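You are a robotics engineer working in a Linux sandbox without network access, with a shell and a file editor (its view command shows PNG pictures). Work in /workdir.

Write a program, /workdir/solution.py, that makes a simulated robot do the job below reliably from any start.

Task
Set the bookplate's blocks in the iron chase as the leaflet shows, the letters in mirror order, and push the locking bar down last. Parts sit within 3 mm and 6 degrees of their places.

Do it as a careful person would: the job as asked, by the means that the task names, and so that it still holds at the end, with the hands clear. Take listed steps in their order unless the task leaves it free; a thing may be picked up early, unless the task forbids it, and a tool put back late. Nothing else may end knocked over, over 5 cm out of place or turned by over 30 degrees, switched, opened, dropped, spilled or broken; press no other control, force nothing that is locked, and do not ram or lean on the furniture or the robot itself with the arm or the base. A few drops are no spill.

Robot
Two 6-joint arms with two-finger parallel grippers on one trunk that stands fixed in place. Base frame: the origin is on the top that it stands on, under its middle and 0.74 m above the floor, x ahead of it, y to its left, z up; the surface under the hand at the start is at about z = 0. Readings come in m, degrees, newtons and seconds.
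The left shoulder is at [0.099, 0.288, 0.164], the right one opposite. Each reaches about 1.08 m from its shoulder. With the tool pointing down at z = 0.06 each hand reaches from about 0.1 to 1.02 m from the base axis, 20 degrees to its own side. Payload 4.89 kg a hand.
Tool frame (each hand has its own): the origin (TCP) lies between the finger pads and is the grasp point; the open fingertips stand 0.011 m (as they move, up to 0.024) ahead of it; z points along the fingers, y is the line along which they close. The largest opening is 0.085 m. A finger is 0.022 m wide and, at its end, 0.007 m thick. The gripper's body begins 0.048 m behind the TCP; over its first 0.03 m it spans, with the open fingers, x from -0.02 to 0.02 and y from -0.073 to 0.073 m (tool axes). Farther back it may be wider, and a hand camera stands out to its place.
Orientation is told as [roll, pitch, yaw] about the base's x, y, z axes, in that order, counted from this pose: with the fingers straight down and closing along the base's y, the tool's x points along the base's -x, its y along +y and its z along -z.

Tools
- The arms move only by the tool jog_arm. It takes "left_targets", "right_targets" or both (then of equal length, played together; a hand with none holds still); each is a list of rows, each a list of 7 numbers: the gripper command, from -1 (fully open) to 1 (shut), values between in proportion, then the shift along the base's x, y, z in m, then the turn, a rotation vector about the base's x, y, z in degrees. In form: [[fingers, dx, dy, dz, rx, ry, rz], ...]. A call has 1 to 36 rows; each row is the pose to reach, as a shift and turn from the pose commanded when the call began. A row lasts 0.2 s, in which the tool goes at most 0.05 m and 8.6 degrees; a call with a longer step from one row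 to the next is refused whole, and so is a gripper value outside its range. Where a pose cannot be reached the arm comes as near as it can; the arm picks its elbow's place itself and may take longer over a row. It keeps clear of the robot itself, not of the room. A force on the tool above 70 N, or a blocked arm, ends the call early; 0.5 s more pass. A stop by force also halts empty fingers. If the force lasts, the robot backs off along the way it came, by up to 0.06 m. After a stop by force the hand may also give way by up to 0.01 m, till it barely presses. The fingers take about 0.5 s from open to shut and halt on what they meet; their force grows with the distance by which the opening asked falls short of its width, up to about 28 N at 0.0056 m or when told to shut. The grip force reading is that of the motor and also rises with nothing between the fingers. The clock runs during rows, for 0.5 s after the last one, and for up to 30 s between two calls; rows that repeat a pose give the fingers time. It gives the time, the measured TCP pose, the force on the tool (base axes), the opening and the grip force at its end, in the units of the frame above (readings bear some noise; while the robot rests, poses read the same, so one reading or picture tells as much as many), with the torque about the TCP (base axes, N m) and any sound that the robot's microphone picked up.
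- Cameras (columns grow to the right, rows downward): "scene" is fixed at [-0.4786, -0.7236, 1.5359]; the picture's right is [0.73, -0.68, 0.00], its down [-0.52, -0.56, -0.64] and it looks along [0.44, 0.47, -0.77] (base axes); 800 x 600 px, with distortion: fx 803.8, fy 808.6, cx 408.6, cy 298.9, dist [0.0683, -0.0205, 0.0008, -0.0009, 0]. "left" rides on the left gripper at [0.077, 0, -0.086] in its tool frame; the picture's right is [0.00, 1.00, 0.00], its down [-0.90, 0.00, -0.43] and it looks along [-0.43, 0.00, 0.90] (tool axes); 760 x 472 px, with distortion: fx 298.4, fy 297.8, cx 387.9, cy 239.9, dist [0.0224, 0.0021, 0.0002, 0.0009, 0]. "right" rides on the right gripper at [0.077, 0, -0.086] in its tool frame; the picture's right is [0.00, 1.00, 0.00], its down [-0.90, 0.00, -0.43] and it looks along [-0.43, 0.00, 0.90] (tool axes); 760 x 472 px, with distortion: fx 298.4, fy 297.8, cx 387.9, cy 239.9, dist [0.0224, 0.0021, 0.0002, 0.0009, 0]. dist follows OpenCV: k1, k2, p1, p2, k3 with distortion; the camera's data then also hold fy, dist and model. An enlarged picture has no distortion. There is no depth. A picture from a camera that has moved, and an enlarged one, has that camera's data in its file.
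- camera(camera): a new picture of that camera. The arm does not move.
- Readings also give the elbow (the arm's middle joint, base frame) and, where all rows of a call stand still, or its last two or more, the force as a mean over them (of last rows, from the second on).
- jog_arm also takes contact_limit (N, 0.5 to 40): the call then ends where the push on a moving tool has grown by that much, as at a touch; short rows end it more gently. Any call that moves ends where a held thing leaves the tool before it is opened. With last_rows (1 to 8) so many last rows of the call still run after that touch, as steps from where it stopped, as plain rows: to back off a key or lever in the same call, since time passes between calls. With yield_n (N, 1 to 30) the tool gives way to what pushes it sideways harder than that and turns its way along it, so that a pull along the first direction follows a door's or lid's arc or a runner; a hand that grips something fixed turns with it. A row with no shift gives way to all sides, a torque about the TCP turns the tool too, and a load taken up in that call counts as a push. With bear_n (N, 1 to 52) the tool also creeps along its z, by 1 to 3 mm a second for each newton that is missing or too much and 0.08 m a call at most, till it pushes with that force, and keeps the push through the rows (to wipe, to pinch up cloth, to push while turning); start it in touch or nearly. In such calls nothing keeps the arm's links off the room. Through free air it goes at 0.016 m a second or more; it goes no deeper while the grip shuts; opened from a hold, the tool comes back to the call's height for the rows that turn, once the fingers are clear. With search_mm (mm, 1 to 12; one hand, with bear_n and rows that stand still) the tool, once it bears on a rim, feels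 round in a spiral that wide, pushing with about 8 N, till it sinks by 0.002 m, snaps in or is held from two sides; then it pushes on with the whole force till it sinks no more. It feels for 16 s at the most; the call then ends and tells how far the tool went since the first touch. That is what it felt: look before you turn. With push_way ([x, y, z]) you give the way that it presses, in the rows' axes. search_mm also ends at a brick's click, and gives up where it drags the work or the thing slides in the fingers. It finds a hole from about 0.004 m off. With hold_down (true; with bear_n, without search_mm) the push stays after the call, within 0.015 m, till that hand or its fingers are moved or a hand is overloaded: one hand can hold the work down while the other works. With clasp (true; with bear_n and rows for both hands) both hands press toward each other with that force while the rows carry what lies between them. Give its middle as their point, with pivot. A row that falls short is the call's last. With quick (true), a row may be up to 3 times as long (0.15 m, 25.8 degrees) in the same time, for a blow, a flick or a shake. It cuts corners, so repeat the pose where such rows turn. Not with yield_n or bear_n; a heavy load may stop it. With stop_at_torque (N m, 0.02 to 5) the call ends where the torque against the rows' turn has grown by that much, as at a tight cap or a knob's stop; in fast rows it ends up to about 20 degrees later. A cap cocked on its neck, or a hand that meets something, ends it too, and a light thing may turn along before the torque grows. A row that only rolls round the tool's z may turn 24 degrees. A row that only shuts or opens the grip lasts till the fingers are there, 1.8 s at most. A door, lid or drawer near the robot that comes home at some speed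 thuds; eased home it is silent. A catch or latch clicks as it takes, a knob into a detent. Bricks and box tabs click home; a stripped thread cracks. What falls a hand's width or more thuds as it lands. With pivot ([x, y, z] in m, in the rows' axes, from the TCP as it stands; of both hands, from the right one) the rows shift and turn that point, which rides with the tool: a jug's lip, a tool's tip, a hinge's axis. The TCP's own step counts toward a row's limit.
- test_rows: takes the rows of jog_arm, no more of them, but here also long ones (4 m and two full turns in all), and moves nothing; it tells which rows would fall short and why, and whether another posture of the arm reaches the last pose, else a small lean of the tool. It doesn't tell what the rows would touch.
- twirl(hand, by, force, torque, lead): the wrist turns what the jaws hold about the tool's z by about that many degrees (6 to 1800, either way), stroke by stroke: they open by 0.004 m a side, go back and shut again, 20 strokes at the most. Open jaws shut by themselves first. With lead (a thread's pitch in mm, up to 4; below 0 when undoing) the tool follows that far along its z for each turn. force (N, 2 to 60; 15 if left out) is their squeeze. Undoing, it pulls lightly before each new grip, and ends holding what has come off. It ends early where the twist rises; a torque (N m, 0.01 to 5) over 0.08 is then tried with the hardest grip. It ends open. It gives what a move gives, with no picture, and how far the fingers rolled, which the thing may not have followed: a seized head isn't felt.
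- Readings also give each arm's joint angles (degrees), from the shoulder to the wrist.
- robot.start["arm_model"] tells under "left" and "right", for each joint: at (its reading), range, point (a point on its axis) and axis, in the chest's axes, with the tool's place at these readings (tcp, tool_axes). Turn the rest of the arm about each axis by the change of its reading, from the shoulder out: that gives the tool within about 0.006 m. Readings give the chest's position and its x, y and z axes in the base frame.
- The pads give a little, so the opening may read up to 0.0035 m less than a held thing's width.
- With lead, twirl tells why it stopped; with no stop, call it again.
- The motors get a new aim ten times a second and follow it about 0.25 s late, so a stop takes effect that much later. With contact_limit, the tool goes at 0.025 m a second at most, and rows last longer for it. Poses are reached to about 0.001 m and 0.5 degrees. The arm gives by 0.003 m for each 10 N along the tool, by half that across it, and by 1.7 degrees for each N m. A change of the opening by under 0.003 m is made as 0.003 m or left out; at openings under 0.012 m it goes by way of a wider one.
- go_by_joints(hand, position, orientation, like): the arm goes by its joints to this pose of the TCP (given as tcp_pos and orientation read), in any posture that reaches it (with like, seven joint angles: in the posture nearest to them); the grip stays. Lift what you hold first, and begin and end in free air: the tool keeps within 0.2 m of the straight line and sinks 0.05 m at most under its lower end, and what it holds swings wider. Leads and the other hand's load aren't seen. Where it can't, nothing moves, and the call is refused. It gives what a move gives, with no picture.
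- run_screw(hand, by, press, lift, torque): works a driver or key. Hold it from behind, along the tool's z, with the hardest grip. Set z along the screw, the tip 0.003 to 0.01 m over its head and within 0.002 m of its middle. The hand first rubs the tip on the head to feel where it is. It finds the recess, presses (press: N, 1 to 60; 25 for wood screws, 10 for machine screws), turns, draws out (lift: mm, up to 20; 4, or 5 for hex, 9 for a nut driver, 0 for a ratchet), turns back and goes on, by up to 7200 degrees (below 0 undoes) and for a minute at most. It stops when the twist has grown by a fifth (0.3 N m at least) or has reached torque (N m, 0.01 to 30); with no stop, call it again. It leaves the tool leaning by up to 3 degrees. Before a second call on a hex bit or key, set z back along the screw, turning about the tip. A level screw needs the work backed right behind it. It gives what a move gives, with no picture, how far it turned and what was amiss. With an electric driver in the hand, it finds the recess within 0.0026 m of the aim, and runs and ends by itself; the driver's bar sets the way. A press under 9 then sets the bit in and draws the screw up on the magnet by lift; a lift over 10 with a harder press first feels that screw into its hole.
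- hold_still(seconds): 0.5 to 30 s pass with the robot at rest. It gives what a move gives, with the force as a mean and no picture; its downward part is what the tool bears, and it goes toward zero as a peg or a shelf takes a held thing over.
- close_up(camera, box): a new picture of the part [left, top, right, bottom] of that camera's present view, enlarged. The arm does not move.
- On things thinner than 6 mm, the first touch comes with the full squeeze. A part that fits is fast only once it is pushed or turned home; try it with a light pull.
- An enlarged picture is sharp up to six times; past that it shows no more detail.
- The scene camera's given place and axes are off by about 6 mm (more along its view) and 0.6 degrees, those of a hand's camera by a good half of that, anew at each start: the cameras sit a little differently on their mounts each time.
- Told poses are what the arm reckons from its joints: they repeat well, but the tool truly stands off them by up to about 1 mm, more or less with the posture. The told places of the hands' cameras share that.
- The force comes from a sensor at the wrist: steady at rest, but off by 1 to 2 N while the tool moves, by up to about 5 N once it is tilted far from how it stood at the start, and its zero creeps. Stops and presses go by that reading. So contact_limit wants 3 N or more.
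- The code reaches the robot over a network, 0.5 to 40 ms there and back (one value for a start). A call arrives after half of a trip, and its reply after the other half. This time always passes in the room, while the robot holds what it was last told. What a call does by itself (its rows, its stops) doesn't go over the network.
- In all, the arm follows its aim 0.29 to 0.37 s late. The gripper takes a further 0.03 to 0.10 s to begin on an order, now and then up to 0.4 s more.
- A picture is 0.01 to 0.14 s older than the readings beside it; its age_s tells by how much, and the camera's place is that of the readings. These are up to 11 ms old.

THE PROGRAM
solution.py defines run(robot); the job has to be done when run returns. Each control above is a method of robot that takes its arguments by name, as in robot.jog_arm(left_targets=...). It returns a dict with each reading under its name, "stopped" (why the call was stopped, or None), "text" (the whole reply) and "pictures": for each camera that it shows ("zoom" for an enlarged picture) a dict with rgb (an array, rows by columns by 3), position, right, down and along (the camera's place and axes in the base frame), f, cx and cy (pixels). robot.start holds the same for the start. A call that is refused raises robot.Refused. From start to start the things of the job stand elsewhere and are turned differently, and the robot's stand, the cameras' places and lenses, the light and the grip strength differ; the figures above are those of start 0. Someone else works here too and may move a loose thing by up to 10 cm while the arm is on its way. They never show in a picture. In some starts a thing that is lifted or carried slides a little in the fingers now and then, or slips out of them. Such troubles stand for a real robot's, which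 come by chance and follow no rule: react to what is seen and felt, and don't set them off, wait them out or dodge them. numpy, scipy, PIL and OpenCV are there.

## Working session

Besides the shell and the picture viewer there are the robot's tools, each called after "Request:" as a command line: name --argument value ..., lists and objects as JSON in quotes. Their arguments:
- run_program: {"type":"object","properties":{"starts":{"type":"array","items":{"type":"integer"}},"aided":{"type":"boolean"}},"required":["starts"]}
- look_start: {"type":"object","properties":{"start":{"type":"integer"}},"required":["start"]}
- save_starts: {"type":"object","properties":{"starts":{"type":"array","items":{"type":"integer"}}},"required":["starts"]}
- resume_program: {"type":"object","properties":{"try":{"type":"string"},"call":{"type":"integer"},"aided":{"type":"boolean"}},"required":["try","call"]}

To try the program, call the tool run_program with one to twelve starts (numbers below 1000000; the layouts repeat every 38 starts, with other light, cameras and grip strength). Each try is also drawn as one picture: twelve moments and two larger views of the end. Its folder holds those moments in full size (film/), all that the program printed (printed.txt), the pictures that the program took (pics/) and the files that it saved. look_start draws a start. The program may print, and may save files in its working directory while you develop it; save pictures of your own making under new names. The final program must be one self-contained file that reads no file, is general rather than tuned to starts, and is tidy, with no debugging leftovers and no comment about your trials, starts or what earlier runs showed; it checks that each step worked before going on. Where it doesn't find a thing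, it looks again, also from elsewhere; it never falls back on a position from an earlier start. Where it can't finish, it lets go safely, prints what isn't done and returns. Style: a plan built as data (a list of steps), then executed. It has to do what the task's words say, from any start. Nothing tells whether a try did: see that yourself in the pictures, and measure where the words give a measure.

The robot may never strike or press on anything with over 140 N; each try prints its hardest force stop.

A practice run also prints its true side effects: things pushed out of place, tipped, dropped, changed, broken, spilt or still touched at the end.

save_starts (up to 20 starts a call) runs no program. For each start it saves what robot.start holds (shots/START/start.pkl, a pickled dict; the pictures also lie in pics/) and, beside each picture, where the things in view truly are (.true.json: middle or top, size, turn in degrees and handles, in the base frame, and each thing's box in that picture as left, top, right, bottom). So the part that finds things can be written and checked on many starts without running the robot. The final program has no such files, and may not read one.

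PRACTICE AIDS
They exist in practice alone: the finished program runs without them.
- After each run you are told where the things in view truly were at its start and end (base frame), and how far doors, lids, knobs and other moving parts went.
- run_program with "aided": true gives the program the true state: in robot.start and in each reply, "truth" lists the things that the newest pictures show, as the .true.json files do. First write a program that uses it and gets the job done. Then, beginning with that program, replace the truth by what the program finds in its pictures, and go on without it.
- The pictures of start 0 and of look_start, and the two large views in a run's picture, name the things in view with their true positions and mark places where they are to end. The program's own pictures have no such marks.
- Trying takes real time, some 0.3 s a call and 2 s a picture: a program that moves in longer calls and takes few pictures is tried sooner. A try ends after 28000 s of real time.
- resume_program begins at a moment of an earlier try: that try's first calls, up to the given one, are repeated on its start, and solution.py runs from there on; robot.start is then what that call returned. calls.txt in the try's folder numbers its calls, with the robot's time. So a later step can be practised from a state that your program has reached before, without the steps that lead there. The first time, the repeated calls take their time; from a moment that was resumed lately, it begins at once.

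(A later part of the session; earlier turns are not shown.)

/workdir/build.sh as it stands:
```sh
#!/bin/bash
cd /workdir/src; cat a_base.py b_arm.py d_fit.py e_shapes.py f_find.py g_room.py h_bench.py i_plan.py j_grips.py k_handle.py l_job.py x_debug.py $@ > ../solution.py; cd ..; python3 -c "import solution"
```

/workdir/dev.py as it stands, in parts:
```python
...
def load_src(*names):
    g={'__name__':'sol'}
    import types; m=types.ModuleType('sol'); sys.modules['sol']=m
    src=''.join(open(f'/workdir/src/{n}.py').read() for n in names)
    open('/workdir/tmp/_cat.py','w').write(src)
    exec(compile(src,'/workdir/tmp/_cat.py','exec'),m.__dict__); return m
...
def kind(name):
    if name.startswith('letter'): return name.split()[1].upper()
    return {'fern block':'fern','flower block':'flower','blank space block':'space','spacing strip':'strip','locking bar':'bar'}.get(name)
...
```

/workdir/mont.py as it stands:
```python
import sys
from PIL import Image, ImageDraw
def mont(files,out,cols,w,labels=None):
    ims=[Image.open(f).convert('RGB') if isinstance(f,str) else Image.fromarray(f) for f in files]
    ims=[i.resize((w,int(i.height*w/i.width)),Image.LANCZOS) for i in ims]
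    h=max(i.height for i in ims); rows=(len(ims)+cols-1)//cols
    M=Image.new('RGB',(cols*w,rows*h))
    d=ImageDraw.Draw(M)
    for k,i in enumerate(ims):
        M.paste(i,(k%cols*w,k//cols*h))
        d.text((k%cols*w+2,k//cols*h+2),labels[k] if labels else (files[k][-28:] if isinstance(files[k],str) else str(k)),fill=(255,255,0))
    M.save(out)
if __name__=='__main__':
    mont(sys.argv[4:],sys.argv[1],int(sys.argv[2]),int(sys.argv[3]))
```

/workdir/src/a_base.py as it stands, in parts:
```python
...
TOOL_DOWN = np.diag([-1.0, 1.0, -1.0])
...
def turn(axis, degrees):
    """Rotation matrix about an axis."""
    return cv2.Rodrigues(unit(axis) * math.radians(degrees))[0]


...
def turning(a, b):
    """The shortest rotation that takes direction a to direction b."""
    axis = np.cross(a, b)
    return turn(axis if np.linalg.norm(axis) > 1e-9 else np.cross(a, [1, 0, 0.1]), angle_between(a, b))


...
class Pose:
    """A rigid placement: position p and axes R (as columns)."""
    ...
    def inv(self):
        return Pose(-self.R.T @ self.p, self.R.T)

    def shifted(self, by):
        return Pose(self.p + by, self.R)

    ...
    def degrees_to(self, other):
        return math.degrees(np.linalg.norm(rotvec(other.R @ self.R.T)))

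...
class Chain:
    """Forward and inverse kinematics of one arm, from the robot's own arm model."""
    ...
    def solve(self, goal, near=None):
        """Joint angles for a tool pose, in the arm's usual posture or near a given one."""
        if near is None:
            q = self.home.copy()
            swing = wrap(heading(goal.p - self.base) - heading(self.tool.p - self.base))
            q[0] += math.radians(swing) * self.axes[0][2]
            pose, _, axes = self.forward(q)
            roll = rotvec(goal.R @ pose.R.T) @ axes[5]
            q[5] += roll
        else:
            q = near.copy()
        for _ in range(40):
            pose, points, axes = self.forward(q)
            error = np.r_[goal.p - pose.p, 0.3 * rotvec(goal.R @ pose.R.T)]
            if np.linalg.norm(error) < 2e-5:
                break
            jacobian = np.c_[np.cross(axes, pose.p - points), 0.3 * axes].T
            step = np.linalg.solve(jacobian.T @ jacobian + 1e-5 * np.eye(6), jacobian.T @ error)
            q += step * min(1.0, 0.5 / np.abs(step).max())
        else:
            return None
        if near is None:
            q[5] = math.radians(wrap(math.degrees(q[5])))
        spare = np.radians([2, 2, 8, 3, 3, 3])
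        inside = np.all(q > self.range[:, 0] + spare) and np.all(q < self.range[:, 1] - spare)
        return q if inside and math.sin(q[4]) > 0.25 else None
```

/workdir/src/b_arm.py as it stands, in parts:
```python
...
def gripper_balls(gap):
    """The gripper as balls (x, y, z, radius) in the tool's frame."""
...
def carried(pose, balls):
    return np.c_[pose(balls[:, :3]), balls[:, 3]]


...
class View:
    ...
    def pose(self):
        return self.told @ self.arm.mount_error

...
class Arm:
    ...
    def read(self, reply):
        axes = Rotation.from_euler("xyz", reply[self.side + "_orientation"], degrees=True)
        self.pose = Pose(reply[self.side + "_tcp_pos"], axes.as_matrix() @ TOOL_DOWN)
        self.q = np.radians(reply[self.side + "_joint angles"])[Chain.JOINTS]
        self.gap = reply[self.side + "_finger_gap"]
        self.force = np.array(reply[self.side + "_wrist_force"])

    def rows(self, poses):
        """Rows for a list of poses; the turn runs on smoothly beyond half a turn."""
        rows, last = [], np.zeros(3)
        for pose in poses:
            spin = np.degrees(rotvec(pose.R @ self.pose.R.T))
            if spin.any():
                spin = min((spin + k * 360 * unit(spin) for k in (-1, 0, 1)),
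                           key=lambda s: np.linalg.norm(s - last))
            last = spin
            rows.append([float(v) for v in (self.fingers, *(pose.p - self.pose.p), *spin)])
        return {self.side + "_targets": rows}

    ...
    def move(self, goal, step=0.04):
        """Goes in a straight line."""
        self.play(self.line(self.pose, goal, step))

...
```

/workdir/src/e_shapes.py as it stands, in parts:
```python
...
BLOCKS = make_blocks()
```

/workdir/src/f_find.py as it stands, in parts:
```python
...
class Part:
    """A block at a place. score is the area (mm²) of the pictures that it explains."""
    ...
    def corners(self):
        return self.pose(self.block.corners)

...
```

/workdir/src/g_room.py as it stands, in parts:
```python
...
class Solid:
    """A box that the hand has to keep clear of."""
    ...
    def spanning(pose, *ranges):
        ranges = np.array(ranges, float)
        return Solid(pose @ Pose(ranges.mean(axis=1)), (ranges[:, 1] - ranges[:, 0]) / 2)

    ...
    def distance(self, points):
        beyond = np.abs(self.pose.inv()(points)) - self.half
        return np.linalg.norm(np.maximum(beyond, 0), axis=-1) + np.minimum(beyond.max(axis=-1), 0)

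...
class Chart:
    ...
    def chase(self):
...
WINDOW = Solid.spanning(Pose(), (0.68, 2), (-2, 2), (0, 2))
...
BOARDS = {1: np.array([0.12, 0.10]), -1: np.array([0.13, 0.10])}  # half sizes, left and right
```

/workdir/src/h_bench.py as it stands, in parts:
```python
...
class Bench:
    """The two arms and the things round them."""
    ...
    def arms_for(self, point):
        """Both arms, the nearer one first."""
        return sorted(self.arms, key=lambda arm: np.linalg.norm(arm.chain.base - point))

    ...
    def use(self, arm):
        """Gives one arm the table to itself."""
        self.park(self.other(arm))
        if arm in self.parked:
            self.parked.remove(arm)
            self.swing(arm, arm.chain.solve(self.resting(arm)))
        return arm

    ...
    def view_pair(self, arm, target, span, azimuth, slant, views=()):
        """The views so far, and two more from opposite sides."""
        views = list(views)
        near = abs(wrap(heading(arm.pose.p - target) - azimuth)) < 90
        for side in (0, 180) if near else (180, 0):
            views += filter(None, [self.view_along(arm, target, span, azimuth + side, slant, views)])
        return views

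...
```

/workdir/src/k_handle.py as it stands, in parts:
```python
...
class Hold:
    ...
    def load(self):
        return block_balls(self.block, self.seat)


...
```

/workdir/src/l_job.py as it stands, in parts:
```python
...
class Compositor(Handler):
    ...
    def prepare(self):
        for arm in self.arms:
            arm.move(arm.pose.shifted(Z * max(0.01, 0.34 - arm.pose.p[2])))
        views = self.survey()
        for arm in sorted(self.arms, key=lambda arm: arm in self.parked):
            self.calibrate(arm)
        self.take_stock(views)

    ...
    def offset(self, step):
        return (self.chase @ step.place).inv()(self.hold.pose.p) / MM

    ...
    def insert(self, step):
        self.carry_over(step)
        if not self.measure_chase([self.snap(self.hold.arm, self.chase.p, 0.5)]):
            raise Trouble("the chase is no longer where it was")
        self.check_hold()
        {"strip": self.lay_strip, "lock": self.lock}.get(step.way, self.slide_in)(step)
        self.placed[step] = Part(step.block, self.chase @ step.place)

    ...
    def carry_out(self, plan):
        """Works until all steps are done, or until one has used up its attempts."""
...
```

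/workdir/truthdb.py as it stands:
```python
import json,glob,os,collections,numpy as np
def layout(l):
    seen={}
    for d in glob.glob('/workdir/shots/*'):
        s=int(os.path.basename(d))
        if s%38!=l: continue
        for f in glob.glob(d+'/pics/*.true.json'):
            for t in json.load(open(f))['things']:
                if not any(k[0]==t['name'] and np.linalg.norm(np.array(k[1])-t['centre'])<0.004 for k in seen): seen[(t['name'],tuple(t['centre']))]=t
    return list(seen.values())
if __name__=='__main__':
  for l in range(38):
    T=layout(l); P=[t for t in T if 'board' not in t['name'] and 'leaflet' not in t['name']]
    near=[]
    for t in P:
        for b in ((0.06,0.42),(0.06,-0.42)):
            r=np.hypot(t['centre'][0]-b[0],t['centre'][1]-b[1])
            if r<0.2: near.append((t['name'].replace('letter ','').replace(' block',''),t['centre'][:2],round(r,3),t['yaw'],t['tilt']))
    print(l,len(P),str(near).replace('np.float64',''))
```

```bash
cd /workdir && python3 -c "
from truthdb import layout
for t in layout(1): print({k:v for k,v in t.items() if k not in ('box',)})" | cut -c1-220 | head -8
cat > t_mock.py <<'E'
"""Offline planning test: perfect kinematics, truth for vision."""
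import sys,time,traceback,io,contextlib
from dev import *
from truthdb import layout
S=load_src('a_base','b_arm','d_fit','e_shapes','f_find','g_room','h_bench','i_plan','j_grips','k_handle','l_job')
from scipy.spatial.transform import Rotation
Z=S.Z; LOG=[]
S.debug=lambda *a: LOG.append(' '.join(map(str,a))); S.keep=lambda *a: None
class Robot:
    class Refused(Exception): pass
    def __init__(s,start):
        s.start=start; s.st=dict(start); s.n=0; s.t=0; s.c=None
    def jog_arm(s,contact_limit=None,**k):
        s.n+=1
        for side in('left','right'):
            if side+'_targets' in k:
                rows=k[side+'_targets']; a=s.c.arms[side=='right']; q=a.q; last=a.pose; s.t+=0.2*len(rows)+0.5
                assert len(rows)<=36
                for r in rows:
                    p=S.Pose(a.pose.p+r[1:4],Rotation.from_rotvec(r[4:],degrees=True).as_matrix()@a.pose.R)
                    assert np.linalg.norm(p.p-last.p)<0.0501 and p.degrees_to(last)<8.61; last=p
                    q2=a.chain.solve(p,q); q=q if q2 is None else q2
                s.st[side+'_tcp_pos']=p.p; s.st[side+'_orientation']=Rotation.from_matrix(p.R@S.TOOL_DOWN.T).as_euler('xyz',degrees=True)
                j=np.zeros(7); j[S.Chain.JOINTS]=np.degrees(q); s.st[side+'_joint angles']=j
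                s.st[side+'_finger_gap']=max(s.width if r[0]>0.99 else 0,0.0425*(1-r[0]))
        return dict(s.st,stopped=None)
    width=0
    def test_rows(s,**k): s.n+=1; return dict(text='ok')
    def close_up(s,camera,box):
        c=s.c.arms[camera=='right'].pose@S.CAMERA; s.n+=1
        return dict(pictures=dict(zoom=dict(rgb=np.random.randint(0,255,(472,760,3)),f=600,cx=380,cy=236,position=c.p,right=c.R[:,0],down=c.R[:,1],along=c.R[:,2])))
def quiet(f,*a):
    n=len(LOG)
    try: f(*a)
    except S.Trouble: pass
    del LOG[n:]
class C(S.Compositor):
    vision=False
    def inspect(s,spot,radius,fam):
        s.view_pair(s.use(s.arms_for(spot)[0]),np.r_[spot[:2],0.016],0.1,0,17)
        p=s.last; p.score=1; p.flat=True; s.loose.append(p); return p
    def put_down(s,t): super().put_down(t); s.last=s.loose[-1]
    def pick(s,arm,part,grip,legs): s.robot.width=grip.width; super().pick(arm,part,grip,legs)
    def confirm(s,*a): s.vision and quiet(super().confirm,*a)
    def check_hold(s): s.vision and quiet(super().check_hold)
    def measure_chase(s,v): return True
    def sits(s,*a): s.vision and quiet(super().sits,*a); return True
    def bump(s,step,way,back,beyond=6): s.hold.arm.move(s.hold.arm.pose.shifted(-s.chase.R@way*(s.offset(step)@way)*0.001))
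    def survey(s): raise RuntimeError('survey')
def world(c,l,rng):
    T=layout(l)
    for t in T:
        p=np.array(t['centre']); k=kind(t['name'])
        if 'chase' in t['name']: c.chase=S.Pose([*p[:2],0],S.turn(Z,t['yaw']))
        elif 'board' in t['name']:
            h=S.BOARDS[1 if p[1]>0 else -1]; c.boards.append(S.Solid.spanning(S.Pose([*p[:2],0],S.turn(Z,t['yaw']+90)),(-h[0],h[0]),(-h[1],h[1]),(-0.02,0.008)))
        elif 'leaflet' in t['name']:
            R=S.turn(Z,t['yaw']+90); c.leaflet=S.Solid.spanning(S.Pose(np.r_[p[:2],0]-R[:,0]*0.108,R)@S.Pose(R=S.turn(S.Y,-63)),(0,0.3),(-0.215,0.215),(-0.2,0))
    for t in T:
        p=np.array(t['centre']); k=kind(t['name'])
        if not k: continue
        b=S.BLOCKS[k]; R=S.turn(Z,t['yaw'])
        if t['tilt']>60: R=S.turn(Z,rng.uniform(0,360))@(S.turn(S.X,90) if k=='bar' else S.turn(S.Y,rng.choice([90,-90])))
        elif t['tilt']>8 and c.boards:
            bd=min(c.boards,key=lambda bd:bd.distance(p)); loc=bd.pose.inv()(p); i=np.argmax(np.abs(loc[:2])-bd.half[:2]); out=bd.pose.R[:,i]*np.sign(loc[i])
            R=S.turning(Z,Z+out*np.tan(np.radians(t['tilt'])))@R
        p=p-R[:,2]*(b.top-b.half[2])/2
        part=S.Part(b,S.Pose(p,R),1,1,1,t['tilt']<8); part.pose.p[2]-=min(0,part.corners[:,2].min()); c.loose.append(part)
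    return {p.block.name for p in c.loose}
def one(l,seed=0,vision=False):
    st=pickle.load(open(f'shots/{l if l!=36 else 74}/start.pkl','rb')); r=Robot(st); c=r.c=C(r); c.robot=r; c.vision=vision
    world(c,l,np.random.default_rng(seed+l)); LOG.clear(); t0=time.time()
    have=[p.block for p in c.loose]; plan=[]
    for s in S.PLAN:
        if s.block in have: have.remove(s.block); plan.append(s)
    if not c.chase: print(l,'no chase'); return
    for a in c.arms: a.move(a.pose.shifted(Z*max(0.01,0.34-a.pose.p[2])))
    try: c.carry_out(plan)
    except Exception as e: print('  EXC',e if str(e)=='survey' else traceback.format_exc()[-900:])
    print(l,f'{len(c.placed)}/{len(plan)} calls {r.n} t {r.t:.0f} cpu {time.time()-t0:.0f}',' ; '.join(x[8:].replace('askew False','').replace('[0. 0. 1.]','') for x in LOG if x.startswith('restage')),flush=True)
if __name__=='__main__':
    for l in sys.argv[2:]: one(int(l),int(sys.argv[1].rstrip('v')),sys.argv[1].endswith('v'))
E
python3 t_mock.py 0v 1 10
```

```text
{'name': 'iron chase', 'centre': [0.295, -0.055, 0.009], 'size': [0.19, 0.153, 0.017], 'yaw': -99.0, 'tilt': 0, 'foot_top_z': [0.0, 0.017]}
{'name': 'letter e block', 'centre': [0.346, 0.226, 0.02], 'size': [0.019, 0.034, 0.023], 'yaw': 101.0, 'tilt': 0, 'foot_top_z': [0.008, 0.031]}
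{'name': 'letter x block', 'centre': [0.36, 0.275, 0.02], 'size': [0.024, 0.034, 0.023], 'yaw': -179.0, 'tilt': 0, 'foot_top_z': [0.008, 0.031]}
{'name': 'blank space block', 'centre': [0.127, 0.102, 0.01], 'size': [0.014, 0.034, 0.02], 'yaw': 155.0, 'tilt': 0, 'foot_top_z': [0.0, 0.02]}
{'name': 'letter l block', 'centre': [0.144, 0.271, 0.012], 'size': [0.018, 0.034, 0.023], 'yaw': -153.0, 'tilt': 0, 'foot_top_z': [0.0, 0.023]}
{'name': 'letter i block', 'centre': [0.464, 0.194, 0.006], 'size': [0.012, 0.034, 0.023], 'yaw': 16.0, 'tilt': 90, 'foot_top_z': [0.0, 0.012]}
{'name': 'letter b block', 'centre': [0.424, 0.153, 0.02], 'size': [0.02, 0.034, 0.023], 'yaw': -130.0, 'tilt': 0, 'foot_top_z': [0.008, 0.031]}
{'name': 'letter r block', 'centre': [0.287, 0.088, 0.02], 'size': [0.022, 0.034, 0.023], 'yaw': -165.0, 'tilt': 0, 'foot_top_z': [0.008, 0.031]}
1 14/14 calls 459 t 605 cpu 17 rightings I left lean 30  left 0  ; rightings I left lean 57  left 0  ; rightings S left lean 30  left 0 
10 14/14 calls 412 t 518 cpu 16 shifts I left lean 45  left 0 askew True
```

```bash
cd /workdir && export OMP_NUM_THREADS=1 OPENBLAS_NUM_THREADS=1; (python3 t_mock.py 0 $(seq 0 18) > tmp/mockA.txt 2>&1 &) ; sleep 2; python3 t_mock.py 0 $(seq 19 37) > tmp/mockB.txt 2>&1; sleep 20; cat tmp/mockA.txt tmp/mockB.txt | sed 's/rightings/R/g; s/shifts/SH/g; s/ lean / /g; s/ left 0//g' | cut -c1-200
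```

```text
0 14/14 calls 430 t 605 cpu 9 R E left 15   ; SH B [-1. -0. -0.]  ; R B left 30  
1 14/14 calls 428 t 605 cpu 11 R I left 30   ; R I left 57   ; R S left 30  
2 14/14 calls 421 t 572 cpu 9 R X left 30   ; R B left 30  left 17  ; R I left 30  
3 14/14 calls 400 t 592 cpu 8 R bar left 15  
4 13/13 calls 370 t 531 cpu 7 R I left 30  
5 14/14 calls 370 t 522 cpu 6 
Trying again: there is no clear way
  EXC survey
6 0/14 calls 4 t 4 cpu 0 
7 14/14 calls 426 t 601 cpu 12 R E left 57   ; R X left 30   ; SH S left 22  
8 13/13 calls 379 t 518 cpu 8 SH S left 15 [-1. -0. -0.]  ; R S  left 17 
9 13/13 calls 356 t 494 cpu 5 R B right 30  
10 14/14 calls 383 t 518 cpu 9 SH I left 45  askew True
11 14/14 calls 404 t 560 cpu 11 SH L left 27   ; R I left 30  
12 14/14 calls 380 t 566 cpu 6 
13 14/14 calls 383 t 519 cpu 11 SH I left 45  askew True
14 14/14 calls 393 t 568 cpu 9 SH L left 41  
Trying again: there is no clear way
  EXC survey
15 9/13 calls 276 t 410 cpu 8 R E left 30   ; R B right 0  left 17 
19 13/13 calls 407 t 586 cpu 11 R E right 15   ; SH L right 0 [1. 0. 0.]  ; R L left 30  
20 14/14 calls 450 t 657 cpu 14 SH L left 30 [-1. -0. -0.]  ; R L left 30   ; R R left 57   ; R bar right 30  
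21 12/12 calls 320 t 444 cpu 4 
22 13/13 calls 344 t 475 cpu 5 
23 14/14 calls 386 t 542 cpu 6 R I left 57  
24 13/13 calls 420 t 579 cpu 14 SH I left 25   ; R I left 30   ; SH S left 15 [-1. -0. -0.]  ; R S  left 17 
Trying again: there is no clear way
  EXC survey
25 0/13 calls 4 t 4 cpu 0 
26 14/14 calls 408 t 582 cpu 11 SH R [1. 0. 0.]  ; R R left 30  left 17 
27 14/14 calls 405 t 547 cpu 7 R E left 30   ; R I left 57  
Trying again: there is no clear way
  EXC survey
28 0/12 calls 4 t 4 cpu 0 
29 13/13 calls 345 t 488 cpu 5 
Trying again: there is no clear way
  EXC survey
30 0/14 calls 4 t 4 cpu 0 
31 14/14 calls 415 t 602 cpu 8 R E left 15   ; R R left 15  
32 14/14 calls 391 t 552 cpu 7 R X left 30  
Trying again: there is no clear way
  EXC survey
33 0/13 calls 4 t 4 cpu 0 
34 14/14 calls 395 t 559 cpu 8 R L left 30  
35 13/13 calls 351 t 508 cpu 6 
36 12/12 calls 349 t 520 cpu 6 R X left 30  
Trying again: there is no clear way
  EXC survey
37 0/13 calls 4 t 4 cpu 0 
```

```bash
cd /workdir && cat tmp/mockA.txt | tail -3 | cut -c1-150; cat > tmp/dbg.py <<'E'
import sys; sys.path.insert(0,'/workdir')
from t_mock import *
import glob
mx=[]
for d in sorted(glob.glob('shots/*')):
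    st=pickle.load(open(d+'/start.pkl','rb')); b=S.Bench(Robot(st))
    for a in b.arms:
        balls=np.r_[a.chain.balls(a.q)[1],S.carried(a.pose,np.r_[S.gripper_balls(.085),S.CAMERA_BALLS])]
        mx.append(((balls[:,0]+balls[:,3]).max().round(3),d[6:],a.side,a.pose.p.round(2).tolist()))
print(sorted(mx)[-12:]); P=np.array([m[3] for m in mx]); print(P.min(0),P.max(0), np.abs(P[:,1]).min())
E
python3 tmp/dbg.py | sed 's/np.float64//g'
```

```text
  EXC survey
15 9/13 calls 276 t 410 cpu 8 rightings E left lean 30  left 0  ; rightings B right lean 0  left 17 
16 13/13 calls 374 t 533 cpu 7 rightings X left lean 42  left 9 
[((0.683), '55', 'left', [0.63, 0.45, 0.31]), ((0.689), '2', 'left', [0.63, 0.28, 0.28]), ((0.694), '16', 'left', [0.64, 0.48, 0.32]), ((0.694), '30', 'left', [0.64, 0.24, 0.26]), ((0.697), '50', 'right', [0.64, -0.38, 0.28]), ((0.699), '60', 'left', [0.64, 0.47, 0.3]), ((0.702), '6', 'left', [0.65, 0.41, 0.24]), ((0.704), '25', 'left', [0.65, 0.4, 0.25]), ((0.715), '28', 'left', [0.66, 0.33, 0.28]), ((0.718), '50', 'left', [0.66, 0.24, 0.25]), ((0.727), '37', 'left', [0.67, 0.45, 0.25]), ((0.729), '33', 'left', [0.67, 0.36, 0.27])]
[ 0.31 -0.38  0.24] [0.67 0.77 0.35] 0.0
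```

```bash
cd /workdir && python3 - <<'E'
p='src/l_job.py'; s=open(p).read()
s=s.replace('''            arm.move(arm.pose.shifted(Z * max(0.01, 0.34 - arm.pose.p[2])))
''','''            arm.move(arm.pose.shifted(Z * max(0.01, 0.34 - arm.pose.p[2])))
            arm.move(arm.pose.shifted(X * min(0.0, 0.55 - arm.pose.p[0])))
''')
open(p,'w').write(s)
p='t_mock.py'; s=open(p).read()
s=s.replace('''    for a in c.arms: a.move(a.pose.shifted(Z*max(0.01,0.34-a.pose.p[2])))
''','''    for a in c.arms: a.move(a.pose.shifted(Z*max(0.01,0.34-a.pose.p[2]))); a.move(a.pose.shifted(S.X*min(0,0.55-a.pose.p[0])))
    global LAST; LAST=c
''')
s=s.replace('''    def survey(s): raise RuntimeError('survey')
''','''    def survey(s): raise RuntimeError('survey')
    def advance(s,step):
        try: super().advance(step)
        except S.Trouble: print('  ',' > '.join(f.name for f in traceback.extract_tb(sys.exc_info()[2])),[(a.side,a.pose.p.round(3).tolist(),np.degrees(a.q).round().tolist()) for a in s.arms if a not in s.parked]); raise
''')
open(p,'w').write(s)
E
OMP_NUM_THREADS=1 python3 t_mock.py 0 15 6 25 | cut -c1-300
```

```text
   advance > advance > find > inspect > use > park > go > follow [('right', [0.34, 0.384, 0.051], [77.0, 70.0, 50.0, 125.0, 163.0, -95.0])]
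Trying again: there is no clear way
  EXC survey
15 9/13 calls 278 t 411 cpu 8 rightings E left lean 30  left 0  ; rightings B right lean 0  left 17 
6 14/14 calls 396 t 567 cpu 7 rightings B left lean 15  left 0 
25 13/13 calls 362 t 498 cpu 6 rightings E left lean 30  left 0 
```

```bash
cd /workdir && python3 - <<'E'
p='src/a_base.py'; s=open(p).read()
s=s.replace("math.sin(q[4]) > 0.25 else None","math.sin(q[4]) > (0.4 if near is None else 0.1) else None")
open(p,'w').write(s)
E
./build.sh
OMP_NUM_THREADS=1 python3 t_mock.py 0 15 28 | cut -c1-300
```

```text
15 13/13 calls 399 t 606 cpu 12 rightings E left lean 30  left 0  ; rightings B right lean 0  left 17 
28 12/12 calls 346 t 495 cpu 6 rightings I left lean 30  left 17 
```

Request:
run_program --starts '[10,0,1,3,20,5]'

```text
start 10: the program ran to its end; ended at 627 s after 411 calls; force stops 0; side effects: type is still touched; picture: runs/016_start10/film.png
truly, at the start (base frame, m): iron chase middle [0.266, 0.038, 0.009], turned -87.0 degrees; letter e block middle [0.433, 0.238, 0.02], turned 47.0 degrees; letter x block middle [0.432, 0.368, 0.02], turned 126.0 degrees; blank space block middle [0.165, 0.256, 0.01], turned -131.0 degrees; letter i block middle [0.456, 0.316, 0.016], turned -89.0 degrees; letter b block middle [0.383, 0.182, 0.02], turned -53.0 degrees; letter r block middle [0.312, 0.231, 0.02], turned -155.0 degrees; letter i block middle [0.152, 0.372, 0.012], turned 118.0 degrees; letter s block middle [0.298, 0.172, 0.017], turned 159.0 degrees; fern block middle [0.347, -0.25, 0.02], turned 57.0 degrees; flower block middle [0.364, -0.132, 0.02], turned 178.0 degrees; flower block middle [0.453, -0.168, 0.02], turned 155.0 degrees; spacing strip middle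 [0.28, -0.2, 0.015], turned -92.0 degrees; locking bar middle [0.178, -0.28, 0.026], turned 41.0 degrees; bookplate leaflet middle [0.606, 0.04, 0.133], turned -91.0 degrees; type board middle [0.325, 0.28, 0.004], turned -90.0 degrees
truly, at the end (base frame, m): iron chase middle [0.267, 0.038, 0.009], turned -87.0 degrees; letter e block middle [0.248, -0.032, 0.018], turned -87.0 degrees; letter x block middle [0.247, -0.011, 0.018], turned -87.0 degrees; blank space block middle [0.246, 0.007, 0.016], turned -87.0 degrees; letter l block middle [0.245, 0.023, 0.018], turned -87.0 degrees; letter i block middle [0.456, 0.316, 0.016], turned -89.0 degrees; letter b block middle [0.383, 0.182, 0.02], turned -53.0 degrees; letter r block middle [0.312, 0.231, 0.02], turned -155.0 degrees; letter i block middle [0.145, 0.375, 0.024], turned 62.0 degrees; letter s block middle [0.298, 0.172, 0.017], turned 159.0 degrees; fern block middle [0.301, 0.039, 0.018], turned -87.0 degrees; flower block middle [0.298, 0.093, 0.018], turned -87.0 degrees; flower block middle [0.304, -0.014, 0.018], turned 93.0 degrees; spacing strip middle [0.268, 0.038, 0.013], turned -87.0 degrees; locking bar middle [0.178, -0.28, 0.026], turned 41.0 degrees; type board middle [0.325, 0.28, 0.004], turned -90.0 degrees
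 m and 0.0 degrees) left joints allow a turn about the tool's z of: [0.0, -40.0] | {'left_tcp_pos': [0.1661, 0.3639, 0.0395], 'left_finger_gap': 0.0119, 'right_tcp_pos': [-0.2825, -0.727, 0.4999], 'right_finger_gap': 0.0853}
Traceback (most recent call last):
  File "solution.py", line 2093, in run
    try: _run(_Spy(robot))
         ~~~~^^^^^^^^^^^^^
  File "solution.py", line 2058, in run
    compositor.clear_hands()
    ~~~~~~~~~~~~~~~~~~~~~~^^
  File "solution.py", line 1776, in clear_hands
    arm.move(arm.pose.shifted(Z * max(0.01, 0.04 - arm.pose(self.hold.load[:, :3])[:, 2].min())), 10 * MM)
    ~~~~~~~~^^^^^^^^^^^^^^^^^^^^^^^^^^^^^^^^^^^^^^^^^^^^^^^^^^^^^^^^^^^^^^^^^^^^^^^^^^^^^^^^^^^^^^^^^^^^^^
  File "solution.py", line 309, in move
    self.play(self.line(self.pose, goal, step))
    ~~~~~~~~~^^^^^^^^^^^^^^^^^^^^^^^^^^^^^^^^^^
  File "solution.py", line 294, in play
    raise Trouble("the arm fell short")
<run_path>.Trouble: the arm fell short
 411  627 END cpu 69 wall 861

start 0: the program ran to its end; ended at 2767 s after 1687 calls; force stops 0; side effects: none; picture: runs/016_start0/film.png
truly, at the start (base frame, m): iron chase middle [0.266, 0.028, 0.009], turned -76.0 degrees; letter e block middle [0.47, 0.224, 0.01], turned -4.0 degrees; letter x block middle [0.4, 0.209, 0.02], turned 18.0 degrees; blank space block middle [0.154, 0.251, 0.01], turned -26.0 degrees; letter l block middle [0.206, 0.291, 0.02], turned 170.0 degrees; letter i block middle [0.409, 0.273, 0.02], turned -78.0 degrees; letter b block middle [0.27, 0.152, 0.01], turned -81.0 degrees; letter r block middle [0.432, 0.369, 0.02], turned -114.0 degrees; letter i block middle [0.243, 0.342, 0.02], turned 121.0 degrees; letter s block middle [0.326, 0.254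, 0.02], turned 35.0 degrees; fern block middle [0.426, -0.202, 0.02], turned -84.0 degrees; flower block middle [0.417, -0.112, 0.02], turned 79.0 degrees; flower block middle [0.429, -0.313, 0.017], turned -67.0 degrees; spacing strip middle [0.273, -0.226, 0.015], turned 83.0 degrees; bookplate leaflet middle [0.598, 0.05, 0.133], turned -95.0 degrees; block board middle [0.335, -0.2, 0.004], turned -90.0 degrees
truly, at the end (base frame, m): iron chase middle [0.266, 0.028, 0.009], turned -76.0 degrees; letter e block middle [0.262, -0.045, 0.018], turned -76.0 degrees; letter x block middle [0.257, -0.024, 0.018], turned -76.0 degrees; blank space block middle [0.252, -0.006, 0.016], turned -76.0 degrees; letter l block middle [0.248, 0.009, 0.018], turned -76.0 degrees; letter i block middle [0.245, 0.023, 0.018], turned -76.0 degrees; letter b block middle [0.241, 0.039, 0.018], turned -76.0 degrees; letter r block middle [0.235, 0.059, 0.018], turned -76.0 degrees; letter i block middle [0.231, 0.076, 0.018], turned 104.0 degrees; letter s block middle [0.228, 0.09, 0.018], turned -76.0 degrees; fern block middle [0.3, 0.036, 0.018], turned -76.0 degrees; flower block middle [0.314, -0.016, 0.018], turned 104.0 degrees; flower block middle [0.287, 0.089, 0.018], turned -76.0 degrees; spacing strip middle [0.268, 0.028, 0.013], turned 104.0 degrees; locking bar middle [0.136, -0.081, 0.02], turned 104.0 degrees
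: 0.0313}
1683 2754    reply: None | right joints allow a turn about the tool's z of: [310.0, -30.0] | {'left_tcp_pos': [-0.2822, 0.7269, 0.5004], 'left_finger_gap': 0.0848, 'right_tcp_pos': [0.1407, -0.0802, 0.0897], 'right_finger_gap': 0.0313}
1685 2759    reply: None | right joints allow a turn about the tool's z of: [220.0, -130.0] | {'left_tcp_pos': [-0.2821, 0.7269, 0.5004], 'left_finger_gap': 0.0848, 'right_tcp_pos': [0.429, -0.3711, 0.2999], 'right_finger_gap': 0.0313}
1686 2760    reply: None | right joints allow a turn about the tool's z of: [200.0, -140.0] | {'left_tcp_pos': [-0.2821, 0.7269, 0.5004], 'left_finger_gap': 0.0848, 'right_tcp_pos': [0.4198, -0.4497, 0.3401], 'right_finger_gap': 0.0313}
1687 2767    reply: None | right joints allow a turn about the tool's z of: [190.0, -150.0] | {'left_tcp_pos': [-0.282, 0.727, 0.5004], 'left_finger_gap': 0.0848, 'right_tcp_pos': [-0.282, -0.7272, 0.4997], 'right_finger_gap': 0.0313}
Not set: bar
1687 2767 END cpu 190 wall 3039

start 1: the program ran to its end; ended at 2235 s after 1394 calls; force stops 0; side effects: none; picture: runs/016_start1/film.png
truly, at the start (base frame, m): iron chase middle [0.295, -0.055, 0.009], turned -99.0 degrees; letter e block middle [0.346, 0.226, 0.02], turned 101.0 degrees; letter x block middle [0.36, 0.275, 0.02], turned -179.0 degrees; blank space block middle [0.127, 0.102, 0.01], turned 155.0 degrees; letter l block middle [0.144, 0.271, 0.012], turned -153.0 degrees; letter i block middle [0.464, 0.194, 0.006], turned 16.0 degrees; letter b block middle [0.424, 0.153, 0.02], turned -130.0 degrees; letter r block middle [0.287, 0.088, 0.02], turned -165.0 degrees; letter i block middle [0.265, 0.299, 0.006], turned -171.0 degrees; letter s block middle [0.443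, 0.301, 0.008], turned -117.0 degrees; fern block middle [0.347, -0.3, 0.02], turned -85.0 degrees; flower block middle [0.367, -0.216, 0.02], turned 166.0 degrees; flower block middle [0.393, -0.411, 0.018], turned -133.0 degrees; spacing strip middle [0.28, -0.3, 0.015], turned -92.0 degrees; locking bar middle [0.178, -0.295, 0.02], turned 90.0 degrees; bookplate leaflet middle [0.592, -0.108, 0.133], turned -88.0 degrees
truly, at the end (base frame, m): iron chase middle [0.295, -0.056, 0.009], turned -99.0 degrees; letter e block middle [0.262, -0.121, 0.018], turned -99.0 degrees; letter x block middle [0.265, -0.1, 0.018], turned -99.0 degrees; blank space block middle [0.268, -0.081, 0.016], turned 81.0 degrees; letter l block middle [0.27, -0.066, 0.018], turned -99.0 degrees; letter i block middle [0.282, 0.002, 0.018], turned -99.0 degrees; letter b block middle [0.275, -0.035, 0.018], turned -99.0 degrees; letter r block middle [0.279, -0.015, 0.018], turned -99.0 degrees; letter i block middle [0.272, -0.051, 0.018], turned -99.0 degrees; letter s block middle [0.284, 0.016, 0.018], turned -99.0 degrees; fern block middle [0.329, -0.062, 0.018], turned -99.0 degrees; flower block middle [0.338, -0.008, 0.018], turned -99.0 degrees; flower block middle [0.32, -0.115, 0.018], turned -99.0 degrees; spacing strip middle [0.297, -0.056, 0.013], turned -99.0 degrees; locking bar middle [0.178, -0.295, 0.02], turned 90.0 degrees
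220.0] | {'left_tcp_pos': [-0.2819, 0.7265, 0.4999], 'left_finger_gap': 0.0848, 'right_tcp_pos': [0.2834, 0.0115, 0.1617], 'right_finger_gap': 0.0853}
1390 2221 nothing at [256.2  -7.5  16. ]
Trying again: the I block is not to be found
1391 2224    reply: None | right joints allow a turn about the tool's z of: [120.0, -220.0] | {'left_tcp_pos': [-0.2819, 0.7265, 0.4999], 'left_finger_gap': 0.0848, 'right_tcp_pos': [0.2835, 0.0114, 0.1616], 'right_finger_gap': 0.0853}
1393 2229    reply: None | right joints allow a turn about the tool's z of: [200.0, -140.0] | {'left_tcp_pos': [-0.2819, 0.7265, 0.4999], 'left_finger_gap': 0.0848, 'right_tcp_pos': [0.4187, -0.4491, 0.3396], 'right_finger_gap': 0.0853}
1394 2235    reply: None | right joints allow a turn about the tool's z of: [190.0, -150.0] | {'left_tcp_pos': [-0.2817, 0.7266, 0.4999], 'left_finger_gap': 0.0848, 'right_tcp_pos': [-0.2815, -0.7274, 0.5002], 'right_finger_gap': 0.0853}
Not set: I, S, bar
1394 2235 END cpu 232 wall 2475

start 3: the program ran to its end; ended at 2523 s after 1525 calls; force stops 0; side effects: none; picture: runs/016_start3/film.png
truly, at the start (base frame, m): iron chase middle [0.359, 0.052, 0.009], turned -8.0 degrees; letter e block middle [0.343, 0.19, 0.02], turned -166.0 degrees; letter x block middle [0.455, 0.348, 0.017], turned 153.0 degrees; blank space block middle [0.26, 0.273, 0.018], turned 72.0 degrees; letter l block middle [0.2, 0.399, 0.012], turned -29.0 degrees; letter i block middle [0.288, 0.183, 0.02], turned -108.0 degrees; letter b block middle [0.422, 0.249, 0.02], turned -176.0 degrees; letter r block middle [0.256, 0.36, 0.02], turned -68.0 degrees; letter s block middle [0.396, 0.193, 0.02], turned 57.0 degrees; fern block middle [0.213, -0.092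, 0.019], turned -105.0 degrees; flower block middle [0.339, -0.109, 0.02], turned 149.0 degrees; flower block middle [0.438, -0.275, 0.02], turned 79.0 degrees; spacing strip middle [0.273, -0.196, 0.015], turned -94.0 degrees; locking bar middle [0.156, -0.237, 0.01], turned -98.0 degrees; bookplate leaflet middle [0.6, 0.087, 0.133], turned -87.0 degrees; type board middle [0.325, 0.28, 0.004], turned -90.0 degrees
truly, at the end (base frame, m): iron chase middle [0.359, 0.052, 0.009], turned -8.0 degrees; letter e block middle [0.425, 0.02, 0.018], turned -8.0 degrees; letter x block middle [0.404, 0.023, 0.018], turned -8.0 degrees; blank space block middle [0.386, 0.026, 0.016], turned -8.0 degrees; letter l block middle [0.37, 0.028, 0.018], turned -8.0 degrees; letter i block middle [0.349, 0.031, 0.018], turned 169.0 degrees; letter b block middle [0.333, 0.033, 0.018], turned -11.0 degrees; letter r block middle [0.307, 0.035, 0.018], turned -12.0 degrees; letter i block middle [0.181, 0.04, 0.012], turned -8.0 degrees; letter s block middle [0.396, 0.193, 0.02], turned 57.0 degrees; fern block middle [0.365, 0.086, 0.018], turned -8.0 degrees; flower block middle [0.311, 0.094, 0.018], turned 172.0 degrees; flower block middle [0.418, 0.079, 0.018], turned 172.0 degrees; spacing strip middle [0.36, 0.054, 0.013], turned -8.0 degrees; locking bar middle [0.156, -0.237, 0.01], turned -98.0 degrees
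.3]
1521 2511    reply: None | left joints allow a turn about the tool's z of: [220.0, -120.0] | {'left_tcp_pos': [0.1714, 0.0402, 0.0369], 'left_finger_gap': 0.0499, 'right_tcp_pos': [-0.2818, -0.7272, 0.5001], 'right_finger_gap': 0.0851}
1522 2512    reply: None | left joints allow a turn about the tool's z of: [220.0, -120.0] | {'left_tcp_pos': [0.1713, 0.0404, 0.0721], 'left_finger_gap': 0.0499, 'right_tcp_pos': [-0.2818, -0.7272, 0.5001], 'right_finger_gap': 0.0851}
1524 2517    reply: None | left joints allow a turn about the tool's z of: [140.0, -200.0] | {'left_tcp_pos': [0.4194, 0.4498, 0.3399], 'left_finger_gap': 0.0499, 'right_tcp_pos': [-0.2818, -0.7272, 0.5001], 'right_finger_gap': 0.0851}
1525 2523    reply: None | left joints allow a turn about the tool's z of: [150.0, -190.0] | {'left_tcp_pos': [-0.282, 0.7266, 0.4999], 'left_finger_gap': 0.0499, 'right_tcp_pos': [-0.2817, -0.7272, 0.5001], 'right_finger_gap': 0.0851}
Not set: I, S, bar
1525 2523 END cpu 168 wall 2737

start 20: the program ran to its end; ended at 2075 s after 1157 calls; force stops 0; side effects: none; picture: runs/016_start20/film.png
truly, at the start (base frame, m): iron chase middle [0.3, 0.022, 0.009], turned -98.0 degrees; letter e block middle [0.399, 0.168, 0.017], turned 155.0 degrees; letter x block middle [0.417, 0.376, 0.02], turned 180.0 degrees; blank space block middle [0.214, 0.263, 0.018], turned 10.0 degrees; letter l block middle [0.202, 0.404, 0.009], turned -108.0 degrees; letter i block middle [0.38, 0.235, 0.02], turned -33.0 degrees; letter b block middle [0.322, 0.342, 0.02], turned 48.0 degrees; letter r block middle [0.289, 0.41, 0.011], turned 71.0 degrees; letter i block middle [0.197, 0.336, 0.017], turned -77.0 degrees; letter s block middle [0.344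, 0.185, 0.02], turned -36.0 degrees; fern block middle [0.478, -0.283, 0.018], turned 118.0 degrees; flower block middle [0.423, -0.177, 0.02], turned 78.0 degrees; flower block middle [0.386, -0.309, 0.018], turned 105.0 degrees; spacing strip middle [0.28, -0.2, 0.015], turned -92.0 degrees; locking bar middle [0.25, -0.338, 0.01], turned -4.0 degrees; bookplate leaflet middle [0.599, -0.001, 0.133], turned -91.0 degrees
truly, at the end (base frame, m): iron chase middle [0.3, 0.022, 0.009], turned -98.0 degrees; letter e block middle [0.399, 0.168, 0.017], turned 155.0 degrees; letter x block middle [0.417, 0.376, 0.02], turned 180.0 degrees; letter i block middle [0.38, 0.235, 0.02], turned -33.0 degrees; letter b block middle [0.322, 0.342, 0.02], turned 48.0 degrees; letter r block middle [0.289, 0.41, 0.011], turned 71.0 degrees; letter s block middle [0.344, 0.185, 0.02], turned -36.0 degrees; fern block middle [0.462, -0.383, 0.026], turned -153.0 degrees; flower block middle [0.327, -0.037, 0.018], turned 82.0 degrees; flower block middle [0.386, -0.309, 0.018], turned 104.0 degrees
.4 -382.9   26.6] yaw -153.1 tilt 90.0 flat 1 like 0.45 fit 0.19 score 1304 [('fern', 90, 1257)] 4
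1153 2062 nothing at [ 463.8 -378.8   16. ]
Trying again: the fern block is not to be found
1154 2065    reply: None | right joints allow a turn about the tool's z of: [80.0, -260.0] | {'left_tcp_pos': [-0.2814, 0.7277, 0.4992], 'left_finger_gap': 0.0851, 'right_tcp_pos': [0.4202, -0.3438, 0.1678], 'right_finger_gap': 0.0851}
1156 2069    reply: None | right joints allow a turn about the tool's z of: [200.0, -140.0] | {'left_tcp_pos': [-0.2813, 0.7277, 0.4992], 'left_finger_gap': 0.0851, 'right_tcp_pos': [0.4197, -0.4494, 0.3395], 'right_finger_gap': 0.0851}
1157 2075    reply: None | right joints allow a turn about the tool's z of: [190.0, -150.0] | {'left_tcp_pos': [-0.2811, 0.7279, 0.4992], 'left_finger_gap': 0.0851, 'right_tcp_pos': [-0.2816, -0.7271, 0.5001], 'right_finger_gap': 0.0851}
Not set: fern, flower, strip, E, X, space, L, I, B, R, I, S, bar
1157 2075 END cpu 256 wall 2083

start 5: the program ran to its end; ended at 1786 s after 1064 calls; force stops 0; side effects: none; picture: runs/016_start5/film.png
truly, at the start (base frame, m): iron chase middle [0.319, 0.048, 0.009], turned 6.0 degrees; letter e block middle [0.338, 0.299, 0.02], turned 96.0 degrees; letter x block middle [0.423, 0.296, 0.02], turned 114.0 degrees; blank space block middle [0.209, 0.249, 0.018], turned 162.0 degrees; letter l block middle [0.221, 0.401, 0.015], turned 163.0 degrees; letter i block middle [0.382, 0.247, 0.02], turned -62.0 degrees; letter b block middle [0.456, 0.349, 0.017], turned 95.0 degrees; letter r block middle [0.325, 0.342, 0.02], turned -99.0 degrees; letter i block middle [0.252, 0.336, 0.02], turned -124.0 degrees; letter s block middle [0.325, 0.218, 0.02], turned -95.0 degrees; fern block middle [0.333, -0.198, 0.02], turned -70.0 degrees;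 flower block middle [0.422, -0.149, 0.02], turned 130.0 degrees; flower block middle [0.352, -0.293, 0.02], turned 123.0 degrees; spacing strip middle [0.269, -0.215, 0.015], turned -77.0 degrees; locking bar middle [0.157, -0.28, 0.025], turned -20.0 degrees; bookplate leaflet middle [0.597, 0.095, 0.133], turned -89.0 degrees
truly, at the end (base frame, m): iron chase middle [0.317, 0.047, 0.009], turned 6.0 degrees; letter e block middle [0.389, 0.032, 0.018], turned 6.0 degrees; letter x block middle [0.368, 0.03, 0.018], turned 6.0 degrees; blank space block middle [0.349, 0.028, 0.016], turned -174.0 degrees; letter l block middle [0.334, 0.026, 0.018], turned 6.0 degrees; letter i block middle [0.265, 0.02, 0.018], turned -174.0 degrees; letter b block middle [0.303, 0.023, 0.018], turned 6.0 degrees; letter r block middle [0.282, 0.021, 0.018], turned 6.0 degrees; letter i block middle [0.319, 0.025, 0.018], turned -174.0 degrees; letter s block middle [0.251, 0.018, 0.018], turned 5.0 degrees; fern block middle [0.315, 0.082, 0.018], turned 6.0 degrees; flower block middle [0.368, 0.087, 0.018], turned -174.0 degrees; flower block middle [0.261, 0.077, 0.018], turned -174.0 degrees; spacing strip middle [0.317, 0.049, 0.013], turned 6.0 degrees; locking bar middle [0.322, -0.002, 0.029], turned 6.0 degrees
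0.0] | {'left_tcp_pos': [-0.2817, 0.7272, 0.5], 'left_finger_gap': 0.0852, 'right_tcp_pos': [0.3235, -0.0087, 0.08], 'right_finger_gap': 0.0}
Trying again: stopped in row 4 (right hand): the held thing left the tool; the commanded pose is now the measured one
1061 1775    reply: None | right joints allow a turn about the tool's z of: [230.0, -110.0] | {'left_tcp_pos': [-0.2817, 0.7272, 0.5], 'left_finger_gap': 0.0852, 'right_tcp_pos': [0.3233, -0.0088, 0.0904], 'right_finger_gap': 0.0}
1063 1779    reply: None | right joints allow a turn about the tool's z of: [200.0, -140.0] | {'left_tcp_pos': [-0.2817, 0.7273, 0.5], 'left_finger_gap': 0.0852, 'right_tcp_pos': [0.4202, -0.4498, 0.3395], 'right_finger_gap': 0.0}
1064 1786    reply: None | right joints allow a turn about the tool's z of: [190.0, -150.0] | {'left_tcp_pos': [-0.2816, 0.7273, 0.5], 'left_finger_gap': 0.0852, 'right_tcp_pos': [-0.2827, -0.7279, 0.5007], 'right_finger_gap': 0.0}
Not set: bar
1064 1786 END cpu 128 wall 2128
```

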